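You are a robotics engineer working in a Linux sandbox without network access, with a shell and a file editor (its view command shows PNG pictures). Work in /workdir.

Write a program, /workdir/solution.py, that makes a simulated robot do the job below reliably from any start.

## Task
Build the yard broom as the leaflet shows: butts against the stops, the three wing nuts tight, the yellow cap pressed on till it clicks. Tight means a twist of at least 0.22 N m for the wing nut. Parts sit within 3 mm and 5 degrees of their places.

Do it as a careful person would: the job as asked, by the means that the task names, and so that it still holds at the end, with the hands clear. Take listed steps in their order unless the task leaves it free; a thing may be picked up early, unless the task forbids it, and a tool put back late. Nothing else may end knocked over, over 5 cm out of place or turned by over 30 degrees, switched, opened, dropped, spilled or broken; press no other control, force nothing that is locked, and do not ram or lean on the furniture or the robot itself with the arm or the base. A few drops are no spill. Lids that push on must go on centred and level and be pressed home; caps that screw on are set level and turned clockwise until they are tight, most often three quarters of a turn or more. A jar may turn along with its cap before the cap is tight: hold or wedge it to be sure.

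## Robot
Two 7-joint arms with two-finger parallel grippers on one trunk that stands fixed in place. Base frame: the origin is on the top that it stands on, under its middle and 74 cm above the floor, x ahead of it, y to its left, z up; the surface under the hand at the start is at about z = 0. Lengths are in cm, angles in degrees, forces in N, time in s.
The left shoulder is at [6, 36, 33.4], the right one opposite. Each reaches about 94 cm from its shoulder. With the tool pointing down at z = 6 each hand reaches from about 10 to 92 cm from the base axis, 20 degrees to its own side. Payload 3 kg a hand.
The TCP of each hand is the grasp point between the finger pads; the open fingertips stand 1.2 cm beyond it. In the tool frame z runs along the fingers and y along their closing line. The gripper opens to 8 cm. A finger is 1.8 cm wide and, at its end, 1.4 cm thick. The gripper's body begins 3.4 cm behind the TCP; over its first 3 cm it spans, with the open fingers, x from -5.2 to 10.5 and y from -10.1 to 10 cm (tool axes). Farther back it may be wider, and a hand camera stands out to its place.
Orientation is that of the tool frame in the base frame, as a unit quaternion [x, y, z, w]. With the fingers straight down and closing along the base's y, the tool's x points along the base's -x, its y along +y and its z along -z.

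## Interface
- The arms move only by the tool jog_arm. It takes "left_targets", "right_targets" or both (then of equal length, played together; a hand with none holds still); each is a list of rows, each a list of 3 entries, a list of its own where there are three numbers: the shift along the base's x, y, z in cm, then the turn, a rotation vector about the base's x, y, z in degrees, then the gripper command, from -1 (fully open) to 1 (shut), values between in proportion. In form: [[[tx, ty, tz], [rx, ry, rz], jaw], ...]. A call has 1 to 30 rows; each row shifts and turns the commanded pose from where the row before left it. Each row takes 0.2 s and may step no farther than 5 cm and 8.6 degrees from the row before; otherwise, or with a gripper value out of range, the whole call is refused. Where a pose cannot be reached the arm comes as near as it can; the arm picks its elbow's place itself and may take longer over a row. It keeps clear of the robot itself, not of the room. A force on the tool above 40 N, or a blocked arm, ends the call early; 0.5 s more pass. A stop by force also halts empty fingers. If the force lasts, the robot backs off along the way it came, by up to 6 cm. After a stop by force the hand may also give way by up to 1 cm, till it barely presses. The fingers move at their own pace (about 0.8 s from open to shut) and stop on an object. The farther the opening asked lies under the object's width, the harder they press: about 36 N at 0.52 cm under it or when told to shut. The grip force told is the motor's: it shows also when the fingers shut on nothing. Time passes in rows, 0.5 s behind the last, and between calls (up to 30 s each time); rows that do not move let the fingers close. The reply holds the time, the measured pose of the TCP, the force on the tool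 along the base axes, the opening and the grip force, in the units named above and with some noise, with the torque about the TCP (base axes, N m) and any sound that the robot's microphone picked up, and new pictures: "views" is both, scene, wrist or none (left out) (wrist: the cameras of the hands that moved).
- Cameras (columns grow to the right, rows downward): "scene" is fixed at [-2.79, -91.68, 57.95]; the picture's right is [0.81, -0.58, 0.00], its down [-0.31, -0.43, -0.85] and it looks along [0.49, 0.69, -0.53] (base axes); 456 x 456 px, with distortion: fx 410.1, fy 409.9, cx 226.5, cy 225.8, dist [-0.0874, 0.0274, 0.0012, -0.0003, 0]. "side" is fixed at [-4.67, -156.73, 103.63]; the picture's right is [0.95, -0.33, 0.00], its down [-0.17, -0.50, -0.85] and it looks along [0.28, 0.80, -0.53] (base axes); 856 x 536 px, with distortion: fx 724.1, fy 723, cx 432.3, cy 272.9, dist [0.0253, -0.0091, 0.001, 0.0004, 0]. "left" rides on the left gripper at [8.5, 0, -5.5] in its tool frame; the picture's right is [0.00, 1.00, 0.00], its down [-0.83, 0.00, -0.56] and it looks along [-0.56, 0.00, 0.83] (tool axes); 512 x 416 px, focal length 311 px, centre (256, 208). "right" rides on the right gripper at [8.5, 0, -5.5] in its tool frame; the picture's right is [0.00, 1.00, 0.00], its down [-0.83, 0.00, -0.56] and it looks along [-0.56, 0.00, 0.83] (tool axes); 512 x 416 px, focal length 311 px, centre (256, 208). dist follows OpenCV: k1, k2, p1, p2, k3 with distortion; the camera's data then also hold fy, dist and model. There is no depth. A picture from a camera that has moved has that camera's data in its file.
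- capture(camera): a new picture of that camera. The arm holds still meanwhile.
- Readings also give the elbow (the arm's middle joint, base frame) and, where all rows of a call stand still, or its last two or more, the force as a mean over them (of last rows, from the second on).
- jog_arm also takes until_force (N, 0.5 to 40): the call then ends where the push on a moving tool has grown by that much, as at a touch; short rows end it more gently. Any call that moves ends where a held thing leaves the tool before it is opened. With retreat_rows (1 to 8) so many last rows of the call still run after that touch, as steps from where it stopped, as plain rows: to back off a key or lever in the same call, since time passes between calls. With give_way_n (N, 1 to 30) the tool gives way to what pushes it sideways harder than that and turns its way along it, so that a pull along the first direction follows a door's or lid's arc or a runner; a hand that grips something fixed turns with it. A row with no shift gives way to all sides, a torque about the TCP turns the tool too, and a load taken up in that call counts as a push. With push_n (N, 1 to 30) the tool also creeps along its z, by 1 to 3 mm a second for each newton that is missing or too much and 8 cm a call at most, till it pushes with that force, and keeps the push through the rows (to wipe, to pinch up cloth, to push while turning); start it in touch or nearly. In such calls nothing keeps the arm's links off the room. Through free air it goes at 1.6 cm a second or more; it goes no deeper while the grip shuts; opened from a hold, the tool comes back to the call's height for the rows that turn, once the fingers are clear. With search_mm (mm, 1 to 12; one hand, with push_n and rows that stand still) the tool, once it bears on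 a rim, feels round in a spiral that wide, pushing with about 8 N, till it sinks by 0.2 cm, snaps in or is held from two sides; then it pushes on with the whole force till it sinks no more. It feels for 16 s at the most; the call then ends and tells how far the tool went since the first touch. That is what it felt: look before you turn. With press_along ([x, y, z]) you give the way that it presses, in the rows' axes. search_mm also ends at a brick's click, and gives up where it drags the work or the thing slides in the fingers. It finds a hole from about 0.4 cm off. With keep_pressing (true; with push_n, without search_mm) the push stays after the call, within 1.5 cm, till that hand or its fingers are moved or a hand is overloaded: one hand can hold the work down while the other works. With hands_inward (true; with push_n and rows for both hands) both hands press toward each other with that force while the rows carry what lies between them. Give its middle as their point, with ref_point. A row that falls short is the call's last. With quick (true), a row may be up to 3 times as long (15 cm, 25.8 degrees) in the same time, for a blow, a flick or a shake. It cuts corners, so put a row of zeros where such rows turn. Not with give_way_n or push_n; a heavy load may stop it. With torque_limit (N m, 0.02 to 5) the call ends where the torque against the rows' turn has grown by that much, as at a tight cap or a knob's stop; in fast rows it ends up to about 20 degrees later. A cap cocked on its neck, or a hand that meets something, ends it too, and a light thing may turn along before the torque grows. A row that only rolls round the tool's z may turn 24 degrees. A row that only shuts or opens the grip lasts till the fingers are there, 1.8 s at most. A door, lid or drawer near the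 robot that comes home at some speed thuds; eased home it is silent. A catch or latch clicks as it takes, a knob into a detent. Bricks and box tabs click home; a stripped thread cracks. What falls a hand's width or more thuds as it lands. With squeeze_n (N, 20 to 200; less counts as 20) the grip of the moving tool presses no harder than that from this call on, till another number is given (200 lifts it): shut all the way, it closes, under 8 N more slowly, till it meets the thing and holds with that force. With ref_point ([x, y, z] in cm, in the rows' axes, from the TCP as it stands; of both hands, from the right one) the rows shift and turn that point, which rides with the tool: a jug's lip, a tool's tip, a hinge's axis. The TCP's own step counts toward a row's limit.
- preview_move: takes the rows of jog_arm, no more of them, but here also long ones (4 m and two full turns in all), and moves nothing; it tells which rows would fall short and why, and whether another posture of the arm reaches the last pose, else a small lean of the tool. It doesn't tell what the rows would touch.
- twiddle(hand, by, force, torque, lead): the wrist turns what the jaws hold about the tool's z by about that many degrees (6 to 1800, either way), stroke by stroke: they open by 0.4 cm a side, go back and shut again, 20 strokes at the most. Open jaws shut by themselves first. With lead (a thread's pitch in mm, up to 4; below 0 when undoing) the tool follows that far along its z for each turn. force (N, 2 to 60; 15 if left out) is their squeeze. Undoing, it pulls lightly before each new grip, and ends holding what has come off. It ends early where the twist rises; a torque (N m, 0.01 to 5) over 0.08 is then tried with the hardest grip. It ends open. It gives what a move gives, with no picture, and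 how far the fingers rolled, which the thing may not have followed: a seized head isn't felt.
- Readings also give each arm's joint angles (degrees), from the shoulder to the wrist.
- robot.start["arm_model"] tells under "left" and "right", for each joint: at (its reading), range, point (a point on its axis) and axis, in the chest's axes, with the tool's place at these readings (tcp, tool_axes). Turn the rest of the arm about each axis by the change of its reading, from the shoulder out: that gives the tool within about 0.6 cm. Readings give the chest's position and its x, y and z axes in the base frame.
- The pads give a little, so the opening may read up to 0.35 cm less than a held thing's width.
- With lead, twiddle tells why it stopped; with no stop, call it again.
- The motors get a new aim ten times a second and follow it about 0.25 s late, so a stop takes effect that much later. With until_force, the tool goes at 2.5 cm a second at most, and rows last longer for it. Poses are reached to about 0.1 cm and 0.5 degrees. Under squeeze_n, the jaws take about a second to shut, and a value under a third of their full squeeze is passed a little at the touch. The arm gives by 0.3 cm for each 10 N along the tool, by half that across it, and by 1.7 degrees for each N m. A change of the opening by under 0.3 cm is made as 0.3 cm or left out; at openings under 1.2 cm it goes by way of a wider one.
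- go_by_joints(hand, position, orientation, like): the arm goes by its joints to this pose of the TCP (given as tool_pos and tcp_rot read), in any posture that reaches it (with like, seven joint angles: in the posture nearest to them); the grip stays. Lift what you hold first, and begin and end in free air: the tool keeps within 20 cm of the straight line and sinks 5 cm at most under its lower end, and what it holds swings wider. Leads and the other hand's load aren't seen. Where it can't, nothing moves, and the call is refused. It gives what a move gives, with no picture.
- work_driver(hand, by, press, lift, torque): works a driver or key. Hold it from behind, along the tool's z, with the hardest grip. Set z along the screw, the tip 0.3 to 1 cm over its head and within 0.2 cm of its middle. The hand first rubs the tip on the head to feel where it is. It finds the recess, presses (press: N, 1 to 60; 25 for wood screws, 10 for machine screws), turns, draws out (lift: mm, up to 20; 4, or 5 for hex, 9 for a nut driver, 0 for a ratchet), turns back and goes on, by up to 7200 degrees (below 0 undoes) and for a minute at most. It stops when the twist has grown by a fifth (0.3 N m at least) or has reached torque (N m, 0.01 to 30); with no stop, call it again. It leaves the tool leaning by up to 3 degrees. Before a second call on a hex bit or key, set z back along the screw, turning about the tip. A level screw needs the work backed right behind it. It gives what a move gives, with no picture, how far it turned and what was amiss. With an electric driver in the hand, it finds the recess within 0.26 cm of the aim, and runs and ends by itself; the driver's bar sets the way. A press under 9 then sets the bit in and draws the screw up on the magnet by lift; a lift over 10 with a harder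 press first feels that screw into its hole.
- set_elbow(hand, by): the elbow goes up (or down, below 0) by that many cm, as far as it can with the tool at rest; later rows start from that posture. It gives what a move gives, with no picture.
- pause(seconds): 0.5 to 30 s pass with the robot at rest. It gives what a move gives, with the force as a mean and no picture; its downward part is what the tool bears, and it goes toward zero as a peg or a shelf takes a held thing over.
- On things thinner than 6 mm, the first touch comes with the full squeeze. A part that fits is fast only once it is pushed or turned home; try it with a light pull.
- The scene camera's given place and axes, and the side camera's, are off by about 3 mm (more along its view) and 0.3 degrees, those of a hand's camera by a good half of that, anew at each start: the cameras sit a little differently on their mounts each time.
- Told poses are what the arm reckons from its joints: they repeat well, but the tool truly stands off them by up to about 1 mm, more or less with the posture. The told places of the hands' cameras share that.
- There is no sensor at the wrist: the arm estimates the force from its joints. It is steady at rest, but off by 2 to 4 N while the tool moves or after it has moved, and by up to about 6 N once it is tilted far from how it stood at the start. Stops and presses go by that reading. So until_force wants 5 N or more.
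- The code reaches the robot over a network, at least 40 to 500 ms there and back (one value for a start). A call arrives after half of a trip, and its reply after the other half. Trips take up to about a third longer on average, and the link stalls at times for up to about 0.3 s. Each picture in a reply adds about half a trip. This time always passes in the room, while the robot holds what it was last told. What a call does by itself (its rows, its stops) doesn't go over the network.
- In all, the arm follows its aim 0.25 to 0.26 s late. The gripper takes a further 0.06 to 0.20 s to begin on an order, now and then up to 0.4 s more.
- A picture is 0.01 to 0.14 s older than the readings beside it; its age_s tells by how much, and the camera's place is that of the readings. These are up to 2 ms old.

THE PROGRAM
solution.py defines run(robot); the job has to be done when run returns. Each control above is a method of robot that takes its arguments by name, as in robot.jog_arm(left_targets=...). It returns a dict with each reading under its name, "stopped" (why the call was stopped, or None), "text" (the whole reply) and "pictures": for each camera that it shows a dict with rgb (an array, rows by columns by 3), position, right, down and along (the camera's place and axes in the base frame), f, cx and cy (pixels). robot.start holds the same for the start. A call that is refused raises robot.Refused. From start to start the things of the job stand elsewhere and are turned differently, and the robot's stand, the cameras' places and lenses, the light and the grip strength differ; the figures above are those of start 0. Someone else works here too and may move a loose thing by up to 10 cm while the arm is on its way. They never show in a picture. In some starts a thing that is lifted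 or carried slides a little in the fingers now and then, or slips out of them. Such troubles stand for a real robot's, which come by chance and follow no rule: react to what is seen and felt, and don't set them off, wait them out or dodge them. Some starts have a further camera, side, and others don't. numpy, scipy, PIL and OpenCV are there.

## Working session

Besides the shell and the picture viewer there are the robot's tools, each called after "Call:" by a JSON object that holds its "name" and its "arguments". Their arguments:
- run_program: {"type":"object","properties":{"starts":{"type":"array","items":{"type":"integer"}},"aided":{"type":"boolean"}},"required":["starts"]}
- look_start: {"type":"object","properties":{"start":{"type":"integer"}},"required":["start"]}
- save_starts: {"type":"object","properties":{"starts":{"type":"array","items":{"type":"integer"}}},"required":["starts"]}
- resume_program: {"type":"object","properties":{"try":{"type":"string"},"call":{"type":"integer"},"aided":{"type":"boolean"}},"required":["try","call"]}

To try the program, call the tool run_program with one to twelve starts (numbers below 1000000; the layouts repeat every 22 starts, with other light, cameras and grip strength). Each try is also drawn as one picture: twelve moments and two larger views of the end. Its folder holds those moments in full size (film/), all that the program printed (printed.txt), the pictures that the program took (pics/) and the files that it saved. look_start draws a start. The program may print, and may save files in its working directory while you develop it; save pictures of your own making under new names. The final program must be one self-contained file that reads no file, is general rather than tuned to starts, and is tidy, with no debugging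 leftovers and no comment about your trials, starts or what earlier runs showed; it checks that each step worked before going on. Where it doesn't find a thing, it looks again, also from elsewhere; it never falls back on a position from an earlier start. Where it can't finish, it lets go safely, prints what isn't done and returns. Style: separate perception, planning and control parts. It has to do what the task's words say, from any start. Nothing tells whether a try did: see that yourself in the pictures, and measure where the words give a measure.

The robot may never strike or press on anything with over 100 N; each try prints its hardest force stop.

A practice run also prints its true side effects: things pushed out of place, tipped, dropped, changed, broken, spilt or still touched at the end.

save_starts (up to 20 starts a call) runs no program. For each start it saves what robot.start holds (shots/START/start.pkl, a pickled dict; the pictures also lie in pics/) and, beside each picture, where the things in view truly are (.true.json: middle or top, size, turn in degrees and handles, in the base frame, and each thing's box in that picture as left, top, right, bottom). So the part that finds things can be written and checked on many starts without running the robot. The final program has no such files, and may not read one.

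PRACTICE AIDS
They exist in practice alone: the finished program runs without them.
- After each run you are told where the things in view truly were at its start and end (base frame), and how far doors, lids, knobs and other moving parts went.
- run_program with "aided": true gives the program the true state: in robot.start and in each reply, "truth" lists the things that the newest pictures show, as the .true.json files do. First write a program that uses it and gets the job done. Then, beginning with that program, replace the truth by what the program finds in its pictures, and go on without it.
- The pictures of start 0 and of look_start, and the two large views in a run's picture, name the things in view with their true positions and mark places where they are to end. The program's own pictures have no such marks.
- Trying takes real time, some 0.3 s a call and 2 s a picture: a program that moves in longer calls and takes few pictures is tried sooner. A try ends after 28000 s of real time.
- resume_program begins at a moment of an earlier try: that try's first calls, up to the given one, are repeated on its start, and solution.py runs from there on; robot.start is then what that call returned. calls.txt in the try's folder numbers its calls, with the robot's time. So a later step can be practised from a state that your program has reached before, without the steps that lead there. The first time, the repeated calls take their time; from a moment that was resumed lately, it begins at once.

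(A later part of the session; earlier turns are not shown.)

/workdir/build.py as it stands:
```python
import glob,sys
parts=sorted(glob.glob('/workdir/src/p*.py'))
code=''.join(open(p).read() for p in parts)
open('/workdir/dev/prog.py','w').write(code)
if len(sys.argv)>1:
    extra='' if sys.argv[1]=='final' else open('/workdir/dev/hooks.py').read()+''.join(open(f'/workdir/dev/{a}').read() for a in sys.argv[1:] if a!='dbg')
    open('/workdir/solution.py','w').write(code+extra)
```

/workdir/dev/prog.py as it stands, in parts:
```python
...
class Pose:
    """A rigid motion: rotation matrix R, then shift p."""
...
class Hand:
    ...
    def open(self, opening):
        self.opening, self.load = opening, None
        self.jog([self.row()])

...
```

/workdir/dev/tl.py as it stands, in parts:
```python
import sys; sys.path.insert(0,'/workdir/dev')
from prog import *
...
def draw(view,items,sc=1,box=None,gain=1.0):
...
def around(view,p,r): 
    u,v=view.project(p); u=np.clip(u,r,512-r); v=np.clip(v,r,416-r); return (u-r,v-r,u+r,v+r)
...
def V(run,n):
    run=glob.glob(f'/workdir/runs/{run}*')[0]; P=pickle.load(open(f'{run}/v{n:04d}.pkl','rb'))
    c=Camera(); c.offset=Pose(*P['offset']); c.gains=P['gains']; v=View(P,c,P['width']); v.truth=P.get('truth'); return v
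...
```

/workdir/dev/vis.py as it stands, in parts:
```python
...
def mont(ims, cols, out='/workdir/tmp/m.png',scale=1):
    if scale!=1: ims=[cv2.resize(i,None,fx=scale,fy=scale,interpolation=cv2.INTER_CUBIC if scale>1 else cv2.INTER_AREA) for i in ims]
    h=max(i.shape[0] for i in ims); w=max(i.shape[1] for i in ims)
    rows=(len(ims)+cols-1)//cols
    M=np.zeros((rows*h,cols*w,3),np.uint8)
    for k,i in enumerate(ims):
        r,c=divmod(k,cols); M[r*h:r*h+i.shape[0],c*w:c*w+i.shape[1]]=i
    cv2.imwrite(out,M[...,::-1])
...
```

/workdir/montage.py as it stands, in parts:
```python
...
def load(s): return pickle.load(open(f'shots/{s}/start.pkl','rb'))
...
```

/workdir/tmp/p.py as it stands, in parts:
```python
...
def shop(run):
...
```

```bash
cd /workdir && for r in runs/022_start* runs/023_start*; do echo "== $r"; grep -E "^(speck|found)" $r/log.txt | cut -c1-110; grep -E "^stock (wing|cap|grip|shell|cover|tray|leaf|handle)" $r/log.txt | sed 's/stock //' | tr '\n' ';' | sed 's/ t-\?0.0,-\?0.0//g'; echo; done
```

```text
== runs/022_start1

== runs/022_start10
speck [42.27  6.07  1.  ] ('(42.36,6.29,0.79 y1.0 t0.0,0.0)', 0.78, 94)
speck [60.27  4.57  1.  ] ('(60.91,5.44,0.70 y-26.5 t0.6,89.4)', 0.77, 60)
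speck [ 63.87 -35.03   1.  ] ('(64.66,-33.12,0.69 y28.8 t16.2,73.8)', 0.07, 60)
speck [ 63.27 -28.43   1.  ] ('(62.14,-28.37,-0.00 y162.5 t0.0,0.0)', 0.57, 94)
speck [43.47 10.87  1.  ] ('(43.48,11.60,1.49 y0.4 t-0.6,89.3)', 0.85, 60)
shell (25.18,13.34,-0.01 y35.2);handle (23.39,-4.02,1.19 y-1.2);cover (60.26,44.32,0.00 y23.3);grip (61.10,-29.38,0.00 y0.0 t90.0,0.0);cap (29.23,-8.76,1.40 y-136.1);wing nut (42.36,6.29,0.79 y1.0);wing nut (60.91,5.44,0.70 y-26.5 t0.6,89.4);wing nut (43.48,11.60,1.49 y0.4 t-0.6,89.3);tray (44.71,13.99,-0.01 y1.2);leaflet (64.94,-1.07,0.00 y1.5 t58.0,0.0);
== runs/022_start7
speck [49.31 10.89  1.  ] ('(49.36,10.85,0.79 y-3.2 t0.0,0.0)', 0.74, 94)
speck [46.31  5.79  1.  ] ('(45.44,5.10,0.70 y118.3 t-1.2,88.8)', 0.82, 60)
speck [61.01 22.59  1.  ] ('(60.75,23.25,0.70 y24.0 t0.7,89.2)', 0.85, 60)
shell (35.05,16.84,-0.01 y-178.9);handle (22.09,-3.53,1.20 y-0.1);cover (51.25,42.64,0.01 y-87.2);grip (10.62,-11.56,0.00 y0.0 t90.0,0.0);cap (44.26,-10.56,1.40 y121.0);wing nut (49.36,10.85,0.79 y-3.2);wing nut (45.44,5.10,0.70 y118.3 t-1.2,88.8);wing nut (60.75,23.25,0.70 y24.0 t0.7,89.2);tray (52.04,13.74,-0.01 y-3.0);leaflet (65.98,0.46,0.00 y1.4 t58.0,0.0);
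== runs/023_start0
speck [52.12 -3.44  1.  ] ('(52.11,-3.51,0.80 y2.9 t0.0,0.0)', 0.78, 94)
speck [45.22 16.96  1.  ] ('(45.94,17.10,0.70 y-96.2 t-0.3,89.7)', 0.83, 60)
speck [45.52 -5.24  1.  ] ('(46.22,-5.10,0.71 y-78.1 t7.6,82.4)', 0.9, 60)
shell (31.70,7.39,0.01 y165.4);handle (21.99,-13.42,1.21 y0.1);cover (64.61,36.52,0.01 y18.9);grip (45.62,-18.97,0.00 y0.0 t90.0,0.0);cap (8.45,-12.70,1.40 y9.9);wing nut (52.11,-3.51,0.80 y2.9);wing nut (45.94,17.10,0.70 y-96.2 t-0.3,89.7);wing nut (46.22,-5.10,0.71 y-78.1 t7.6,82.4);tray (54.34,4.28,-0.00 y2.7);leaflet (66.45,-11.47,-0.00 y2.5 t58.0,0.0);
== runs/023_start1
speck [60.61 54.77  1.  ] ('(60.59,53.70,0.70 y-178.1 t0.3,89.7)', 0.75, 60)
speck [48.61 38.27  1.  ] ('(48.16,37.86,0.80 y-0.6 t0.0,0.0)', 0.8, 94)
speck [60.91 23.27  1.  ] ('(59.70,22.48,0.70 y119.5 t-0.2,89.6)', 0.78, 60)
shell (31.48,47.06,0.02 y158.4);handle (20.59,28.48,1.21 y-1.6);cover (55.16,74.29,0.00 y-68.3);grip (16.50,24.32,0.00 y0.0 t90.0,0.0);cap (38.42,20.02,1.41 y6.2);wing nut (60.59,53.70,0.70 y-178.1 t0.3,89.7);wing nut (48.16,37.86,0.80 y-0.6);wing nut (59.70,22.48,0.70 y119.5 t-0.2,89.6);tray (51.05,45.30,0.00 y-1.5);leaflet (66.35,28.93,-0.00 y-0.7 t58.0,0.0);
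== runs/023_start11
speck [46.31 -0.6   1.  ] ('(46.32,-0.27,0.80 y4.1 t0.0,0.0)', 0.78, 94)
speck [61.01 10.2   1.  ] ('(59.77,10.11,0.70 y85.4 t-0.1,89.4)', 0.63, 60)
speck [45.11 -5.7   1.  ] ('(44.34,-6.14,1.50 y150.3 t0.2,89.6)', 0.85, 60)
speck [13.91 -9.    1.  ] ('(14.46,-9.89,0.71 y62.5 t-15.2,74.8)', 0.38, 60)
speck [51.41 19.8   1.  ] ('(51.74,19.61,0.80 y12.2 t0.0,0.0)', 0.52, 94)
speck [ 13.01 -14.1    1.  ] ('(15.11,-13.02,0.69 y-104.5 t17.1,72.9)', 0.27, 60)
speck [81.71 12.6   1.  ] ('(80.41,11.30,0.00 y0.0 t0.0,0.0)', 0.0, 0)
speck [17.81 -9.9   1.  ] ('(16.98,-9.28,-0.00 y147.6 t0.0,0.0)', 0.48, 94)
speck [46.38 -1.59  1.  ] ('(46.30,-0.28,0.80 y5.2 t0.0,0.0)', 0.79, 94)
speck [44.28 -6.99  1.  ] ('(44.65,-6.40,0.69 y162.2 t-13.7,76.3)', 0.48, 60)
speck [60.78  9.81  1.  ] ('(59.80,10.13,0.70 y84.5 t1.4,88.6)', 0.77, 60)
found wing nut (59.80,10.13,0.70 y84.5 t1.4,88.6)
shell (31.48,9.44,0.00 y-9.6);handle (24.17,-12.66,1.19 y-3.6);cover (66.32,37.24,0.00 y171.6);grip (15.78,-10.73,-0.00 y0.0 t90.0,0.0);cap (47.76,-22.12,1.40 y117.5);wing nut (46.32,-0.27,0.80 y4.1);wing nut (44.34,-6.14,1.50 y150.3 t0.2,89.6);wing nut (59.80,10.13,0.70 y84.5 t1.4,88.6);tray (48.61,7.20,-0.00 y3.5);leaflet (65.15,-11.41,0.00 y2.8 t58.0,0.0);
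== runs/023_start2
speck [ 74.07 -13.54   1.  ] ('(74.66,-11.69,0.70 y-60.5 t-0.2,89.8)', 0.12, 60)
speck [50.67 25.16  1.  ] ('(50.46,25.28,0.81 y1.6 t0.0,0.0)', 0.81, 94)
speck [56.37  5.36  1.  ] ('(57.32,5.78,0.70 y-73.0 t-0.6,89.3)', 0.95, 60)
speck [50.97 16.76  1.  ] ('(51.22,16.25,1.51 y-163.8 t1.2,88.8)', 0.83, 60)
shell (31.84,28.12,0.00 y-100.0);handle (12.06,13.33,1.20 y-0.7);cover (63.01,56.58,0.01 y98.5);grip (69.36,-12.36,0.00 y0.0 t90.0,0.0);cap (39.19,2.86,1.40 y134.8);wing nut (50.46,25.28,0.81 y1.6);wing nut (57.32,5.78,0.70 y-73.0 t-0.6,89.3);wing nut (51.22,16.25,1.51 y-163.8 t1.2,88.8);tray (52.97,28.51,0.01 y1.5);leaflet (67.03,15.13,-0.00 y1.2 t58.0,0.0);
== runs/023_start3
speck [65.78 -2.9   1.  ] ('(64.47,-3.49,0.00 y-0.6 t0.0,0.0)', 0.36, 94)
speck [60.68 26.8   1.  ] ('(60.72,25.66,0.70 y178.0 t0.3,89.7)', 0.77, 60)
speck [47.48 26.5   1.  ] ('(46.53,26.70,1.51 y75.3 t-0.5,89.4)', 0.82, 60)
speck [49.58 16.6   1.  ] ('(50.33,16.46,0.70 y-76.9 t0.4,89.6)', 0.85, 60)
shell (26.25,39.51,0.01 y-165.9);handle (10.53,18.34,1.21 y-0.4);cover (55.12,66.17,0.00 y120.8);grip (63.08,-1.83,0.00 y0.0 t90.0,0.0);cap (36.13,22.61,1.40 y172.5);wing nut (60.72,25.66,0.70 y178.0 t0.3,89.7);wing nut (46.53,26.70,1.51 y75.3 t-0.5,89.4);wing nut (50.33,16.46,0.70 y-76.9 t0.4,89.6);tray (49.63,37.60,0.00 y7.8);leaflet (65.96,22.69,0.00 y3.4 t58.0,0.0);
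== runs/023_start4
speck [62.53 38.41  1.  ] ('(63.10,37.32,0.70 y-151.6 t-14.1,75.9)', 0.7, 60)
speck [62.83 27.61  1.  ] ('(62.15,26.60,0.70 y139.8 t-0.3,89.3)', 0.7, 60)
speck [49.03 27.91  1.  ] ('(49.11,27.86,0.81 y0.1 t0.0,0.0)', 0.71, 94)
shell (33.10,30.09,0.02 y-90.0);handle (19.92,18.78,1.21 y-3.1);cover (47.80,63.61,0.00 y-82.4);grip (33.30,46.66,0.00 y0.0 t90.0,0.0);cap (27.98,11.67,1.40 y-86.2);wing nut (63.10,37.32,0.70 y-151.6 t-14.1,75.9);wing nut (62.15,26.60,0.70 y139.8 t-0.3,89.3);wing nut (49.11,27.86,0.81 y0.1);tray (51.80,35.32,0.01 y-0.6);leaflet (67.53,24.95,0.00 y-0.7 t58.0,0.0);
== runs/023_start5
speck [51.85 15.53  1.  ] ('(51.80,15.58,0.79 y0.7 t0.0,0.0)', 0.8, 94)
speck [44.05 18.83  1.  ] ('(43.83,19.68,0.70 y19.4 t-1.1,88.9)', 0.68, 60)
speck [44.35 30.23  1.  ] ('(45.24,30.55,0.71 y-75.3 t0.5,89.5)', 0.87, 60)
shell (30.63,25.26,-0.02 y0.8);handle (22.02,6.36,1.19 y-0.0);cover (46.55,49.18,-0.01 y104.8);grip (43.46,24.56,0.00 y0.0 t90.0,0.0);cap (28.43,-0.78,1.40 y147.2);wing nut (51.80,15.58,0.79 y0.7);wing nut (43.83,19.68,0.70 y19.4 t-1.1,88.9);wing nut (45.24,30.55,0.71 y-75.3 t0.5,89.5);tray (54.23,22.92,-0.01 y0.2);leaflet (66.12,2.83,0.00 y-1.2 t58.0,0.0);
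== runs/023_start6
speck [50.61  5.77  1.  ] ('(50.67,5.67,0.81 y168.3 t0.0,0.0)', 0.79, 94)
speck [ 50.01 -19.43   1.  ] ('(48.95,-20.04,0.70 y123.8 t-0.5,89.5)', 0.7, 60)
speck [50.01 -0.53  1.  ] ('(50.27,-1.03,1.54 y-146.6 t-6.5,83.5)', 0.87, 60)
shell (25.66,5.27,0.01 y-89.1);handle (17.15,-12.43,1.22 y0.6);cover (54.72,32.07,0.01 y-89.3);grip (27.86,-17.68,0.00 y0.0 t90.0,0.0);cap (39.77,-16.62,1.40 y-142.1);wing nut (50.67,5.67,0.81 y168.3);wing nut (48.95,-20.04,0.70 y123.8 t-0.5,89.5);wing nut (50.27,-1.03,1.54 y-146.6 t-6.5,83.5);tray (53.90,8.23,0.01 y-12.3);leaflet (66.70,-8.36,0.00 y-2.2 t58.0,0.0);
== runs/023_start8
speck [53.87  8.47  1.  ] ('(54.18,7.42,0.70 y176.7 t0.3,89.6)', 0.93, 60)
speck [45.17 30.67  1.  ] ('(44.82,31.42,0.70 y36.1 t-1.1,88.8)', 0.82, 60)
speck [39.77 23.17  1.  ] ('(40.63,23.01,0.71 y-91.7 t-0.9,89.0)', 0.88, 60)
shell (31.34,48.68,0.00 y152.8);handle (21.12,16.87,1.22 y-1.6);cover (65.29,62.62,0.01 y-67.2);grip (30.71,29.99,0.00 y0.0 t90.0,0.0);cap (41.37,11.88,1.40 y-130.0);wing nut (54.18,7.42,0.70 y176.7 t0.3,89.6);wing nut (44.82,31.42,0.70 y36.1 t-1.1,88.8);wing nut (40.63,23.01,0.71 y-91.7 t-0.9,89.0);tray (54.20,35.06,-0.00 y0.7);leaflet (66.28,20.76,0.00 y4.2 t58.0,0.0);
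== runs/023_start9
speck [51.4 21.5  1. ] ('(51.42,21.67,0.79 y3.4 t0.0,0.0)', 0.81, 94)
speck [50.8 30.2  1. ] ('(50.81,30.63,0.80 y3.7 t0.0,0.0)', 0.86, 94)
speck [51.1 26.   1. ] ('(51.11,26.14,0.80 y3.4 t0.0,0.0)', 0.87, 94)
shell (31.01,38.90,-0.01 y38.1);handle (17.91,14.91,1.19 y3.4);cover (46.23,69.32,0.01 y101.5);grip (58.31,13.66,0.00 y0.0 t90.0,0.0);cap (45.76,10.29,1.40 y-149.1);wing nut (51.42,21.67,0.79 y3.4);wing nut (50.81,30.63,0.80 y3.7);wing nut (51.11,26.14,0.80 y3.4);tray (53.06,33.59,-0.00 y3.8);leaflet (66.67,22.02,0.00 y-1.6 t58.0,0.0);
```

```bash
cd /workdir && cat > tmp/n1.py <<'E'
import sys; sys.path.insert(0,'/workdir/dev')
from tl import *
import os
KINDS={k.name:k for k in vars(prog).values() if isinstance(k,Kind)}
ims=[]
for run in sys.argv[1:]:
    parts,fx=pickle.load(open(f'/workdir/runs/{run}/shop.pkl','rb'))
    vs=[V(run+'/',int(os.path.basename(p)[1:5])) for p in sorted(glob.glob(f'/workdir/runs/{run}/v0*.pkl'))]
    for name,p,R in parts:
        if name=='wing nut':
            v=min(vs,key=lambda v:np.linalg.norm(v.eye.p-p))
            im=draw(v,[(nut_shape,Pose(p,R))],2,around(v,p,45),1.2).copy(); cv2.putText(im,run.split('start')[1],(3,15),0,0.5,(255,255,0),1); ims.append(im)
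mont(ims,9)
E
python3 build.py; python3 tmp/n1.py 022_start10 022_start7 023_start{0,1,2,3,4,5,6,8,9,11}
```

```text
Traceback (most recent call last):
  File "/workdir/tmp/n1.py", line 8, in <module>
    vs=[V(run+'/',int(os.path.basename(p)[1:5])) for p in sorted(glob.glob(f'/workdir/runs/{run}/v0*.pkl'))]
        ~^^^^^^^^^^^^^^^^^^^^^^^^^^^^^^^^^^^^^^^
  File "/workdir/dev/tl.py", line 34, in V
    run=glob.glob(f'/workdir/runs/{run}*')[0]; P=pickle.load(open(f'{run}/v{n:04d}.pkl','rb'))
                                                             ~~~~^^^^^^^^^^^^^^^^^^^^^^^^^^^^
NotADirectoryError: [Errno 20] Not a directory: '/workdir/runs/022_start10/log.txt/v0024.pkl'
```

View /workdir/tmp/m.png

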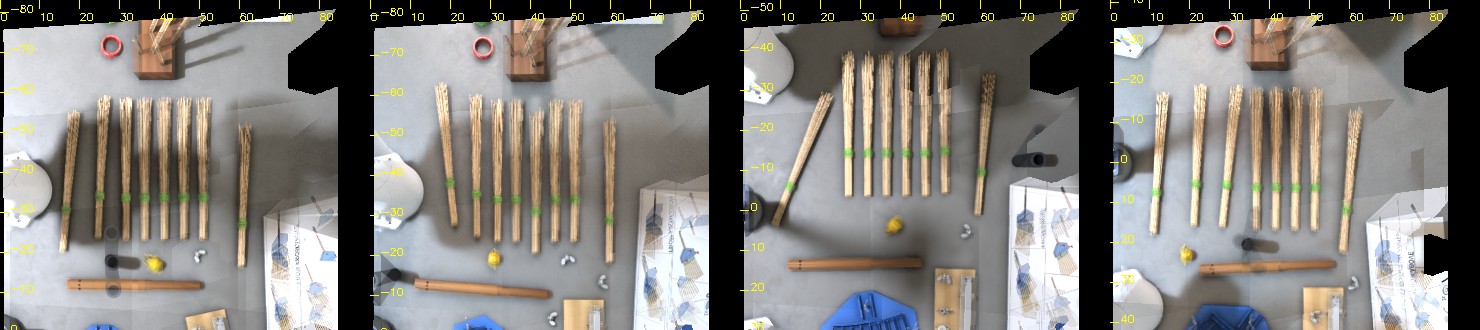

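```bash
cd /workdir && sed -i "s|run=glob.glob(f'/workdir/runs/{run}\*')\[0\]; P=|run=sorted(glob.glob(f'/workdir/runs/{run}*'))[0]; P=|" dev/tl.py && sed -i "s|V(run+'/',|V(run,|" tmp/n1.py && python3 tmp/n1.py 022_start10 022_start7 023_start{0,1,2,3,4,5,6,8,9,11}
```

```text
(no output)
```

View /workdir/tmp/m.png

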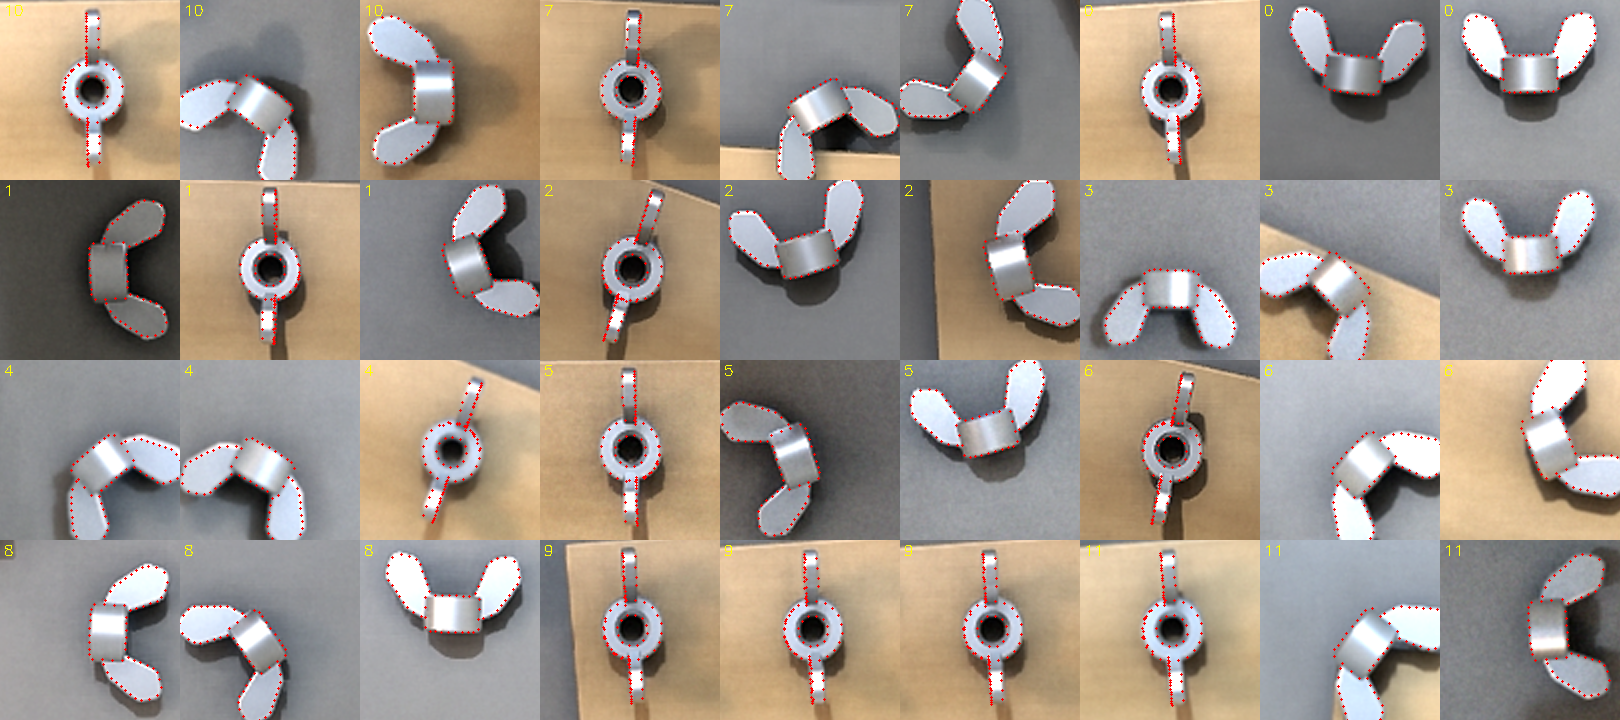

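```bash
cd /workdir && python3 build.py stock.py && tail -5 solution.py
```

```text
def run(robot):
    job = Job(Spy(robot))
    try: job.take_stock(); print('ok')
    except Exception: traceback.print_exc(file=_log); print('FAILED', traceback.format_exc()[-200:])
    dump_shop(job.shop)
```

Call:
{"name": "run_program", "arguments": {"starts": [12,13,14,15,16,17,18,19,20,21]}}

```text
start 12: the program ran to its end; ended at 72 s after 31 calls; force stops 0; side effects: none; picture: runs/024_start12/film.png
truly, at the start (base frame, cm): grooved broom shell middle [31.5, 6.5, 2.4], turned -19.0 degrees; broom bundle middle [19.3, -45.0, 1.2], turned -96.0 degrees; broom bundle middle [26.4, -42.3, 1.2], turned -90.0 degrees; broom bundle middle [31.6, -41.0, 1.2], turned -90.0 degrees; broom bundle middle [36.4, -41.0, 1.2], turned -90.0 degrees; broom bundle middle [41.3, -38.0, 1.2], turned -90.0 degrees; broom bundle middle [46.0, -41.0, 1.2], turned -90.0 degrees; broom bundle middle [50.8, -41.0, 1.2], turned -90.0 degrees; broom bundle middle [59.6, -35.8, 1.2], turned -90.0 degrees; broom handle middle [28.0, -11.7, 1.2], turned -175.0 degrees; clamp bar middle [55.9, 4.5, 2.2], turned 0.0 degrees; broom head cover middle [33.8, 35.4, 1.1], turned 94.0 degrees; washer middle [50.3, 16.0, 1.8], turned 90.0 degrees; washer middle [50.3, 11.0, 1.8], turned 90.0 degrees; washer middle [50.3, 6.0, 1.8], turned 90.0 degrees; hanging cap middle [30.7, -19.2, 2.2], turned 81.0 degrees
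truly, at the end (base frame, cm): grooved broom shell middle [31.5, 6.5, 2.4], turned -19.0 degrees; broom bundle middle [19.3, -45.0, 1.2], turned -96.0 degrees; broom bundle middle [26.4, -42.3, 1.2], turned -90.0 degrees; broom bundle middle [31.6, -41.0, 1.2], turned -90.0 degrees; broom bundle middle [36.4, -41.0, 1.2], turned -90.0 degrees; broom bundle middle [41.3, -38.0, 1.2], turned -90.0 degrees; broom bundle middle [46.0, -41.0, 1.2], turned -90.0 degrees; broom bundle middle [50.8, -41.0, 1.2], turned -90.0 degrees; broom bundle middle [59.6, -35.8, 1.2], turned -90.0 degrees; broom handle middle [28.0, -11.7, 1.2], turned -175.0 degrees; handle grip middle [6.0, -15.2, 5.5], turned 62.0 degrees; clamp bar middle [55.9, 4.5, 2.2], turned 0.0 degrees; broom head cover middle [33.8, 35.4, 1.1], turned 94.0 degrees; washer middle [50.3, 16.0, 1.8], turned 90.0 degrees; washer middle [50.3, 11.0, 1.8], turned 90.0 degrees; washer middle [50.3, 6.0, 1.8], turned 90.0 degrees
FAILED topped or 'out of reach'}")
<run_path>.Trouble: the left arm was held up: stopped in row 14 (left hand): the arm was blocked (forearm on something outside); the commanded pose is now the measured one

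start 13: the program ran to its end; ended at 58 s after 30 calls; force stops 0; side effects: none; picture: runs/024_start13/film.png
truly, at the start (base frame, cm): grooved broom shell middle [24.4, 34.8, 2.4], turned 174.0 degrees; broom bundle middle [16.8, -7.8, 1.2], turned -90.0 degrees; broom bundle middle [25.8, -5.1, 1.2], turned -91.0 degrees; broom bundle middle [31.2, -12.7, 1.2], turned -90.0 degrees; broom bundle middle [36.4, -11.0, 1.2], turned -90.0 degrees; broom bundle middle [41.2, -11.0, 1.2], turned -90.0 degrees; broom bundle middle [46.0, -11.0, 1.2], turned -90.0 degrees; broom bundle middle [50.8, -11.0, 1.2], turned -90.0 degrees; broom bundle middle [60.5, -7.3, 1.2], turned -90.0 degrees; broom handle middle [35.1, 16.6, 1.2], turned -177.0 degrees; handle grip middle [37.0, 36.1, 5.5], turned 148.0 degrees; clamp bar middle [57.7, 37.2, 2.2], turned 9.0 degrees; broom head cover middle [51.0, 64.7, 1.1], turned 68.0 degrees; washer middle [50.4, 47.7, 1.8], turned 99.0 degrees; washer middle [51.2, 42.8, 1.8], turned 99.0 degrees; washer middle [51.9, 37.8, 1.8], turned 99.0 degrees
truly, at the end (base frame, cm): grooved broom shell middle [24.4, 34.8, 2.4], turned 174.0 degrees; broom bundle middle [16.8, -7.8, 1.2], turned -90.0 degrees; broom bundle middle [25.8, -5.1, 1.2], turned -91.0 degrees; broom bundle middle [31.2, -12.7, 1.2], turned -90.0 degrees; broom bundle middle [36.4, -11.0, 1.2], turned -90.0 degrees; broom bundle middle [41.2, -11.0, 1.2], turned -90.0 degrees; broom bundle middle [46.0, -11.0, 1.2], turned -90.0 degrees; broom bundle middle [50.8, -11.0, 1.2], turned -90.0 degrees; broom bundle middle [60.5, -7.3, 1.2], turned -90.0 degrees; broom handle middle [35.1, 16.6, 1.2], turned -177.0 degrees; handle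 grip middle [37.0, 36.1, 5.5], turned 148.0 degrees; clamp bar middle [57.7, 37.2, 2.2], turned 9.0 degrees; broom head cover middle [51.0, 64.7, 1.1], turned 68.0 degrees; washer middle [50.4, 47.7, 1.8], turned 99.0 degrees; washer middle [51.2, 42.8, 1.8], turned 99.0 degrees; washer middle [51.9, 37.8, 1.8], turned 99.0 degrees
ok

start 14: the program ran to its end; ended at 61 s after 30 calls; force stops 0; side effects: none; picture: runs/024_start14/film.png
truly, at the start (base frame, cm): grooved broom shell middle [33.2, 33.5, 2.4], turned -86.0 degrees; broom bundle middle [12.9, -1.3, 1.2], turned -91.0 degrees; broom bundle middle [22.4, -6.4, 1.2], turned -95.0 degrees; broom bundle middle [30.9, -15.8, 1.2], turned -93.0 degrees; broom bundle middle [36.4, -11.0, 1.2], turned -90.0 degrees; broom bundle middle [41.2, -11.0, 1.2], turned -90.0 degrees; broom bundle middle [46.0, -11.0, 1.2], turned -90.0 degrees; broom bundle middle [50.8, -11.0, 1.2], turned -90.0 degrees; broom bundle middle [61.4, -8.3, 1.2], turned -87.0 degrees; broom handle middle [38.1, 17.8, 1.2], turned -179.0 degrees; handle grip middle [45.8, 12.3, 5.5], turned -97.0 degrees; clamp bar middle [55.9, 34.5, 2.2], turned 0.0 degrees; broom head cover middle [53.9, 64.6, 1.1], turned 40.0 degrees; washer middle [50.3, 46.0, 1.8], turned 90.0 degrees; washer middle [50.3, 41.0, 1.8], turned 90.0 degrees; washer middle [50.3, 36.0, 1.8], turned 90.0 degrees
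truly, at the end (base frame, cm): grooved broom shell middle [33.2, 33.5, 2.4], turned -86.0 degrees; broom bundle middle [12.9, -1.3, 1.2], turned -91.0 degrees; broom bundle middle [22.4, -6.4, 1.2], turned -95.0 degrees; broom bundle middle [30.9, -15.8, 1.2], turned -93.0 degrees; broom bundle middle [36.4, -11.0, 1.2], turned -90.0 degrees; broom bundle middle [41.2, -11.0, 1.2], turned -90.0 degrees; broom bundle middle [46.0, -11.0, 1.2], turned -90.0 degrees; broom bundle middle [50.8, -11.0, 1.2], turned -90.0 degrees; broom bundle middle [61.4, -8.3, 1.2], turned -87.0 degrees; broom handle middle [38.1, 17.8, 1.2], turned -179.0 degrees; handle grip middle [45.8, 12.3, 5.5], turned -97.0 degrees; clamp bar middle [55.9, 34.5, 2.2], turned 0.0 degrees; broom head cover middle [53.9, 64.6, 1.1], turned 40.0 degrees; washer middle [50.3, 46.0, 1.8], turned 90.0 degrees; washer middle [50.3, 41.0, 1.8], turned 90.0 degrees; washer middle [50.3, 36.0, 1.8], turned 90.0 degrees
ok

start 15: the program ran to its end; ended at 337 s after 185 calls; force stops 0; side effects: pressed on wallx+ with the arm or base; picture: runs/024_start15/film.png
truly, at the start (base frame, cm): grooved broom shell middle [24.9, 13.5, 2.4], turned -75.0 degrees; broom bundle middle [17.8, -33.5, 1.2], turned -81.0 degrees; broom bundle middle [26.2, -30.7, 1.2], turned -92.0 degrees; broom bundle middle [31.6, -31.0, 1.2], turned -90.0 degrees; broom bundle middle [36.4, -31.0, 1.2], turned -90.0 degrees; broom bundle middle [41.5, -29.2, 1.2], turned -90.0 degrees; broom bundle middle [46.0, -31.0, 1.2], turned -90.0 degrees; broom bundle middle [50.8, -31.0, 1.2], turned -90.0 degrees; broom bundle middle [58.9, -27.3, 1.2], turned -87.0 degrees; broom handle middle [29.6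, -2.3, 1.2], turned 176.0 degrees; handle grip middle [44.9, -7.7, 5.5], turned -89.0 degrees; clamp bar middle [58.4, 14.8, 2.2], turned -3.0 degrees; broom head cover middle [49.5, 48.7, 1.1], turned 63.0 degrees; washer middle [53.3, 26.5, 1.8], turned 87.0 degrees; washer middle [53.1, 21.5, 1.8], turned 87.0 degrees; washer middle [52.9, 16.6, 1.8], turned 87.0 degrees
truly, at the end (base frame, cm): grooved broom shell middle [24.9, 13.5, 2.4], turned -75.0 degrees; broom bundle middle [17.8, -33.5, 1.2], turned -81.0 degrees; broom bundle middle [26.2, -30.7, 1.2], turned -92.0 degrees; broom bundle middle [31.6, -31.0, 1.2], turned -90.0 degrees; broom bundle middle [36.4, -31.0, 1.2], turned -90.0 degrees; broom bundle middle [41.5, -29.2, 1.2], turned -90.0 degrees; broom bundle middle [46.0, -31.0, 1.2], turned -90.0 degrees; broom bundle middle [50.8, -31.0, 1.2], turned -90.0 degrees; broom bundle middle [58.9, -27.3, 1.2], turned -87.0 degrees; broom handle middle [29.6, -2.3, 1.2], turned 176.0 degrees; handle grip middle [44.9, -7.7, 5.5], turned -89.0 degrees; clamp bar middle [58.4, 14.8, 2.2], turned -3.0 degrees; broom head cover middle [49.5, 48.7, 1.1], turned 63.0 degrees; washer middle [53.3, 26.5, 1.8], turned 87.0 degrees; washer middle [53.1, 21.5, 1.8], turned 87.0 degrees; washer middle [52.9, 16.6, 1.8], turned 87.0 degrees
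FAILED topped or 'out of reach'}")
<run_path>.Trouble: the left arm was held up: stopped in row 13 (left hand): the arm was blocked (forearm on something outside); the commanded pose is now the measured one

start 16: the program ran to its end; ended at 51 s after 30 calls; force stops 0; side effects: none; picture: runs/024_start16/film.png
truly, at the start (base frame, cm): grooved broom shell middle [32.3, 43.1, 2.4], turned -54.0 degrees; broom bundle middle [12.1, 0.2, 1.2], turned -86.0 degrees; broom bundle middle [21.7, -1.7, 1.2], turned -87.0 degrees; broom bundle middle [29.6, -1.5, 1.2], turned -84.0 degrees; broom bundle middle [36.4, -1.0, 1.2], turned -90.0 degrees; broom bundle middle [41.2, -1.0, 1.2], turned -90.0 degrees; broom bundle middle [46.0, -1.0, 1.2], turned -90.0 degrees; broom bundle middle [50.8, -1.0, 1.2], turned -90.0 degrees; broom bundle middle [59.3, 4.7, 1.2], turned -85.0 degrees; broom handle middle [39.0, 25.8, 1.2], turned 178.0 degrees; handle grip middle [34.3, 20.2, 5.5], turned -121.0 degrees; clamp bar middle [55.9, 44.5, 2.2], turned 0.0 degrees; broom head cover middle [55.2, 77.0, 1.1], turned -109.0 degrees; washer middle [50.3, 56.0, 1.8], turned 90.0 degrees; washer middle [50.3, 51.0, 1.8], turned 90.0 degrees; washer middle [50.3, 46.0, 1.8], turned 90.0 degrees
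truly, at the end (base frame, cm): grooved broom shell middle [32.3, 43.1, 2.4], turned -54.0 degrees; broom bundle middle [12.1, 0.2, 1.2], turned -86.0 degrees; broom bundle middle [21.7, -1.7, 1.2], turned -87.0 degrees; broom bundle middle [29.6, -1.5, 1.2], turned -84.0 degrees; broom bundle middle [36.4, -1.0, 1.2], turned -90.0 degrees; broom bundle middle [41.2, -1.0, 1.2], turned -90.0 degrees; broom bundle middle [46.0, -1.0, 1.2], turned -90.0 degrees; broom bundle middle [50.8, -1.0, 1.2], turned -90.0 degrees; broom bundle middle [59.3, 4.7, 1.2], turned -85.0 degrees; broom handle middle [39.0, 25.8, 1.2], turned 178.0 degrees; handle grip middle [34.3, 20.2, 5.5], turned -121.0 degrees; clamp bar middle [55.9, 44.5, 2.2], turned 0.0 degrees; broom head cover middle [55.2, 77.0, 1.1], turned -109.0 degrees; washer middle [50.3, 56.0, 1.8], turned 90.0 degrees; washer middle [50.3, 51.0, 1.8], turned 90.0 degrees; washer middle [50.3, 46.0, 1.8], turned 90.0 degrees
ok

start 17: the program ran to its end; ended at 76 s after 45 calls; force stops 0; side effects: none; picture: runs/024_start17/film.png
truly, at the start (base frame, cm): grooved broom shell middle [35.6, 53.8, 2.4], turned -173.0 degrees; broom bundle middle [13.6, -7.1, 1.2], turned -81.0 degrees; broom bundle middle [25.5, -3.2, 1.2], turned -92.0 degrees; broom bundle middle [31.6, -11.0, 1.2], turned -90.0 degrees; broom bundle middle [36.4, -11.0, 1.2], turned -90.0 degrees; broom bundle middle [41.2, -9.6, 1.2], turned -90.0 degrees; broom bundle middle [46.1, -12.3, 1.2], turned -89.0 degrees; broom bundle middle [50.8, -11.0, 1.2], turned -90.0 degrees; broom bundle middle [58.3, -10.1, 1.2], turned -92.0 degrees; broom handle middle [40.2, 18.0, 1.2], turned -178.0 degrees; handle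 grip middle [32.6, 24.9, 5.5], turned 19.0 degrees; clamp bar middle [58.3, 37.0, 2.2], turned 9.0 degrees; broom head cover middle [61.7, 66.6, 1.1], turned 29.0 degrees; washer middle [51.1, 47.6, 1.8], turned 99.0 degrees; washer middle [51.8, 42.6, 1.8], turned 99.0 degrees; washer middle [52.6, 37.7, 1.8], turned 99.0 degrees
truly, at the end (base frame, cm): grooved broom shell middle [35.6, 53.8, 2.4], turned -173.0 degrees; broom bundle middle [13.6, -7.1, 1.2], turned -81.0 degrees; broom bundle middle [25.5, -3.2, 1.2], turned -92.0 degrees; broom bundle middle [31.6, -11.0, 1.2], turned -90.0 degrees; broom bundle middle [36.4, -11.0, 1.2], turned -90.0 degrees; broom bundle middle [41.2, -9.6, 1.2], turned -90.0 degrees; broom bundle middle [46.1, -12.3, 1.2], turned -89.0 degrees; broom bundle middle [50.8, -11.0, 1.2], turned -90.0 degrees; broom bundle middle [58.3, -10.1, 1.2], turned -92.0 degrees; broom handle middle [40.2, 18.0, 1.2], turned -178.0 degrees; handle grip middle [32.6, 24.9, 5.5], turned 19.0 degrees; clamp bar middle [58.3, 37.0, 2.2], turned 9.0 degrees; broom head cover middle [61.7, 66.6, 1.1], turned 29.0 degrees; washer middle [51.1, 47.6, 1.8], turned 99.0 degrees; washer middle [51.8, 42.6, 1.8], turned 99.0 degrees; washer middle [52.6, 37.7, 1.8], turned 99.0 degrees
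ok

start 18: the program ran to its end; ended at 224 s after 130 calls; force stops 0; side effects: none; picture: runs/024_start18/film.png
truly, at the start (base frame, cm): grooved broom shell middle [27.5, 39.9, 2.4], turned -107.0 degrees; broom bundle middle [11.8, 7.4, 1.2], turned -75.0 degrees; broom bundle middle [21.8, -0.6, 1.2], turned -90.0 degrees; broom bundle middle [30.9, 0.4, 1.2], turned -93.0 degrees; broom bundle middle [36.5, 0.2, 1.2], turned -90.0 degrees; broom bundle middle [41.2, -1.0, 1.2], turned -90.0 degrees; broom bundle middle [46.0, -1.0, 1.2], turned -90.0 degrees; broom bundle middle [50.8, -1.0, 1.2], turned -90.0 degrees; broom bundle middle [60.4, 1.9, 1.2], turned -87.0 degrees; broom handle middle [38.5, 26.5, 1.2], turned -180.0 degrees; handle grip middle [24.0, 20.9, 5.5], turned 96.0 degrees; clamp bar middle [52.0, 45.8, 2.2], turned 1.0 degrees; broom head cover middle [54.7, 72.7, 1.1], turned -88.0 degrees; washer middle [46.2, 57.2, 1.8], turned 91.0 degrees; washer middle [46.3, 52.2, 1.8], turned 91.0 degrees; washer middle [46.4, 47.2, 1.8], turned 91.0 degrees
truly, at the end (base frame, cm): grooved broom shell middle [27.5, 39.9, 2.4], turned -107.0 degrees; broom bundle middle [11.8, 7.4, 1.2], turned -75.0 degrees; broom bundle middle [21.8, -0.6, 1.2], turned -90.0 degrees; broom bundle middle [30.9, 0.4, 1.2], turned -93.0 degrees; broom bundle middle [36.5, 0.2, 1.2], turned -90.0 degrees; broom bundle middle [41.2, -1.0, 1.2], turned -90.0 degrees; broom bundle middle [46.0, -1.0, 1.2], turned -90.0 degrees; broom bundle middle [50.8, -1.0, 1.2], turned -90.0 degrees; broom bundle middle [60.4, 1.9, 1.2], turned -87.0 degrees; broom handle middle [38.5, 26.5, 1.2], turned -180.0 degrees; handle grip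 middle [24.0, 20.9, 5.5], turned 96.0 degrees; clamp bar middle [52.0, 45.8, 2.2], turned 1.0 degrees; broom head cover middle [54.7, 72.7, 1.1], turned -88.0 degrees; washer middle [46.2, 57.2, 1.8], turned 91.0 degrees; washer middle [46.3, 52.2, 1.8], turned 91.0 degrees; washer middle [46.4, 47.2, 1.8], turned 91.0 degrees
ok

start 19: the program ran to its end; ended at 56 s after 30 calls; force stops 0; side effects: none; picture: runs/024_start19/film.png
truly, at the start (base frame, cm): grooved broom shell middle [31.0, 40.8, 2.4], turned -103.0 degrees; broom bundle middle [13.9, -10.5, 1.2], turned -72.0 degrees; broom bundle middle [25.5, -9.9, 1.2], turned -89.0 degrees; broom bundle middle [31.6, -11.7, 1.2], turned -91.0 degrees; broom bundle middle [36.4, -11.0, 1.2], turned -90.0 degrees; broom bundle middle [41.0, -13.2, 1.2], turned -90.0 degrees; broom bundle middle [46.0, -11.0, 1.2], turned -90.0 degrees; broom bundle middle [50.8, -11.0, 1.2], turned -90.0 degrees; broom bundle middle [60.5, -7.8, 1.2], turned -93.0 degrees; broom handle middle [28.0, 19.5, 1.2], turned -170.0 degrees; handle grip middle [11.2, 11.7, 5.5], turned 39.0 degrees; clamp bar middle [55.9, 34.5, 2.2], turned 0.0 degrees; broom head cover middle [50.1, 64.4, 1.1], turned 179.0 degrees; washer middle [50.3, 46.0, 1.8], turned 90.0 degrees; washer middle [50.3, 41.0, 1.8], turned 90.0 degrees; washer middle [50.3, 36.0, 1.8], turned 90.0 degrees
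truly, at the end (base frame, cm): grooved broom shell middle [31.0, 40.8, 2.4], turned -103.0 degrees; broom bundle middle [13.9, -10.5, 1.2], turned -72.0 degrees; broom bundle middle [25.5, -9.9, 1.2], turned -89.0 degrees; broom bundle middle [31.6, -11.7, 1.2], turned -91.0 degrees; broom bundle middle [36.4, -11.0, 1.2], turned -90.0 degrees; broom bundle middle [41.0, -13.2, 1.2], turned -90.0 degrees; broom bundle middle [46.0, -11.0, 1.2], turned -90.0 degrees; broom bundle middle [50.8, -11.0, 1.2], turned -90.0 degrees; broom bundle middle [60.5, -7.8, 1.2], turned -93.0 degrees; broom handle middle [28.0, 19.5, 1.2], turned -170.0 degrees; handle grip middle [11.2, 11.7, 5.5], turned 39.0 degrees; clamp bar middle [55.9, 34.5, 2.2], turned 0.0 degrees; broom head cover middle [50.1, 64.4, 1.1], turned 179.0 degrees; washer middle [50.3, 46.0, 1.8], turned 90.0 degrees; washer middle [50.3, 41.0, 1.8], turned 90.0 degrees; washer middle [50.3, 36.0, 1.8], turned 90.0 degrees
ok

start 20: the program ran to its end; ended at 50 s after 30 calls; force stops 0; side effects: none; picture: runs/024_start20/film.png
truly, at the start (base frame, cm): grooved broom shell middle [33.2, 44.7, 2.4], turned -154.0 degrees; broom bundle middle [16.0, -0.2, 1.2], turned -84.0 degrees; broom bundle middle [24.5, -3.1, 1.2], turned -90.0 degrees; broom bundle middle [31.0, -1.9, 1.2], turned -87.0 degrees; broom bundle middle [36.4, -1.0, 1.2], turned -90.0 degrees; broom bundle middle [41.2, -1.0, 1.2], turned -90.0 degrees; broom bundle middle [46.0, -1.0, 1.2], turned -90.0 degrees; broom bundle middle [50.8, -1.0, 1.2], turned -90.0 degrees; broom bundle middle [58.1, 1.9, 1.2], turned -84.0 degrees; broom handle middle [37.6, 26.9, 1.2], turned -176.0 degrees; handle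 grip middle [58.5, 23.3, 5.5], turned -97.0 degrees; clamp bar middle [55.0, 46.1, 2.2], turned -2.0 degrees; broom head cover middle [46.8, 75.9, 1.1], turned 162.0 degrees; washer middle [49.8, 57.8, 1.8], turned 88.0 degrees; washer middle [49.6, 52.8, 1.8], turned 88.0 degrees; washer middle [49.5, 47.8, 1.8], turned 88.0 degrees
truly, at the end (base frame, cm): grooved broom shell middle [33.2, 44.7, 2.4], turned -154.0 degrees; broom bundle middle [16.0, -0.2, 1.2], turned -84.0 degrees; broom bundle middle [24.5, -3.1, 1.2], turned -90.0 degrees; broom bundle middle [31.0, -1.9, 1.2], turned -87.0 degrees; broom bundle middle [36.4, -1.0, 1.2], turned -90.0 degrees; broom bundle middle [41.2, -1.0, 1.2], turned -90.0 degrees; broom bundle middle [46.0, -1.0, 1.2], turned -90.0 degrees; broom bundle middle [50.8, -1.0, 1.2], turned -90.0 degrees; broom bundle middle [58.1, 1.9, 1.2], turned -84.0 degrees; broom handle middle [37.6, 26.9, 1.2], turned -176.0 degrees; handle grip middle [58.5, 23.3, 5.5], turned -97.0 degrees; clamp bar middle [55.0, 46.1, 2.2], turned -2.0 degrees; broom head cover middle [46.8, 75.9, 1.1], turned 162.0 degrees; washer middle [49.8, 57.8, 1.8], turned 88.0 degrees; washer middle [49.6, 52.8, 1.8], turned 88.0 degrees; washer middle [49.5, 47.8, 1.8], turned 88.0 degrees
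ok

start 21: the program ran to its end; ended at 79 s after 41 calls; force stops 0; side effects: none; picture: runs/024_start21/film.png
truly, at the start (base frame, cm): grooved broom shell middle [37.8, 54.3, 2.4], turned 9.0 degrees; broom bundle middle [20.7, -8.4, 1.2], turned -89.0 degrees; broom bundle middle [13.7, -3.5, 1.2], turned -96.0 degrees; broom bundle middle [29.7, -15.3, 1.2], turned -85.0 degrees; broom bundle middle [36.4, -11.0, 1.2], turned -90.0 degrees; broom bundle middle [41.2, -11.0, 1.2], turned -90.0 degrees; broom bundle middle [46.0, -11.0, 1.2], turned -90.0 degrees; broom bundle middle [50.8, -11.0, 1.2], turned -90.0 degrees; broom bundle middle [58.7, -4.2, 1.2], turned -88.0 degrees; broom handle middle [38.5, 16.5, 1.2], turned -180.0 degrees; handle grip middle [27.9, 33.1, 5.5], turned -175.0 degrees; clamp bar middle [57.5, 36.0, 2.2], turned -5.0 degrees; broom head cover middle [59.6, 66.5, 1.1], turned 4.0 degrees; washer middle [53.0, 47.9, 1.8], turned 85.0 degrees; washer middle [52.5, 43.0, 1.8], turned 85.0 degrees; washer middle [52.1, 38.0, 1.8], turned 85.0 degrees
truly, at the end (base frame, cm): grooved broom shell middle [37.8, 54.3, 2.4], turned 9.0 degrees; broom bundle middle [20.7, -8.4, 1.2], turned -89.0 degrees; broom bundle middle [13.7, -3.5, 1.2], turned -96.0 degrees; broom bundle middle [29.7, -15.3, 1.2], turned -85.0 degrees; broom bundle middle [36.4, -11.0, 1.2], turned -90.0 degrees; broom bundle middle [41.2, -11.0, 1.2], turned -90.0 degrees; broom bundle middle [46.0, -11.0, 1.2], turned -90.0 degrees; broom bundle middle [50.8, -11.0, 1.2], turned -90.0 degrees; broom bundle middle [58.7, -4.2, 1.2], turned -88.0 degrees; broom handle middle [38.5, 16.5, 1.2], turned -180.0 degrees; handle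 grip middle [27.9, 33.1, 5.5], turned -175.0 degrees; clamp bar middle [57.5, 36.0, 2.2], turned -5.0 degrees; broom head cover middle [59.6, 66.5, 1.1], turned 4.0 degrees; washer middle [53.0, 47.9, 1.8], turned 85.0 degrees; washer middle [52.5, 43.0, 1.8], turned 85.0 degrees; washer middle [52.1, 38.0, 1.8], turned 85.0 degrees
ok
```

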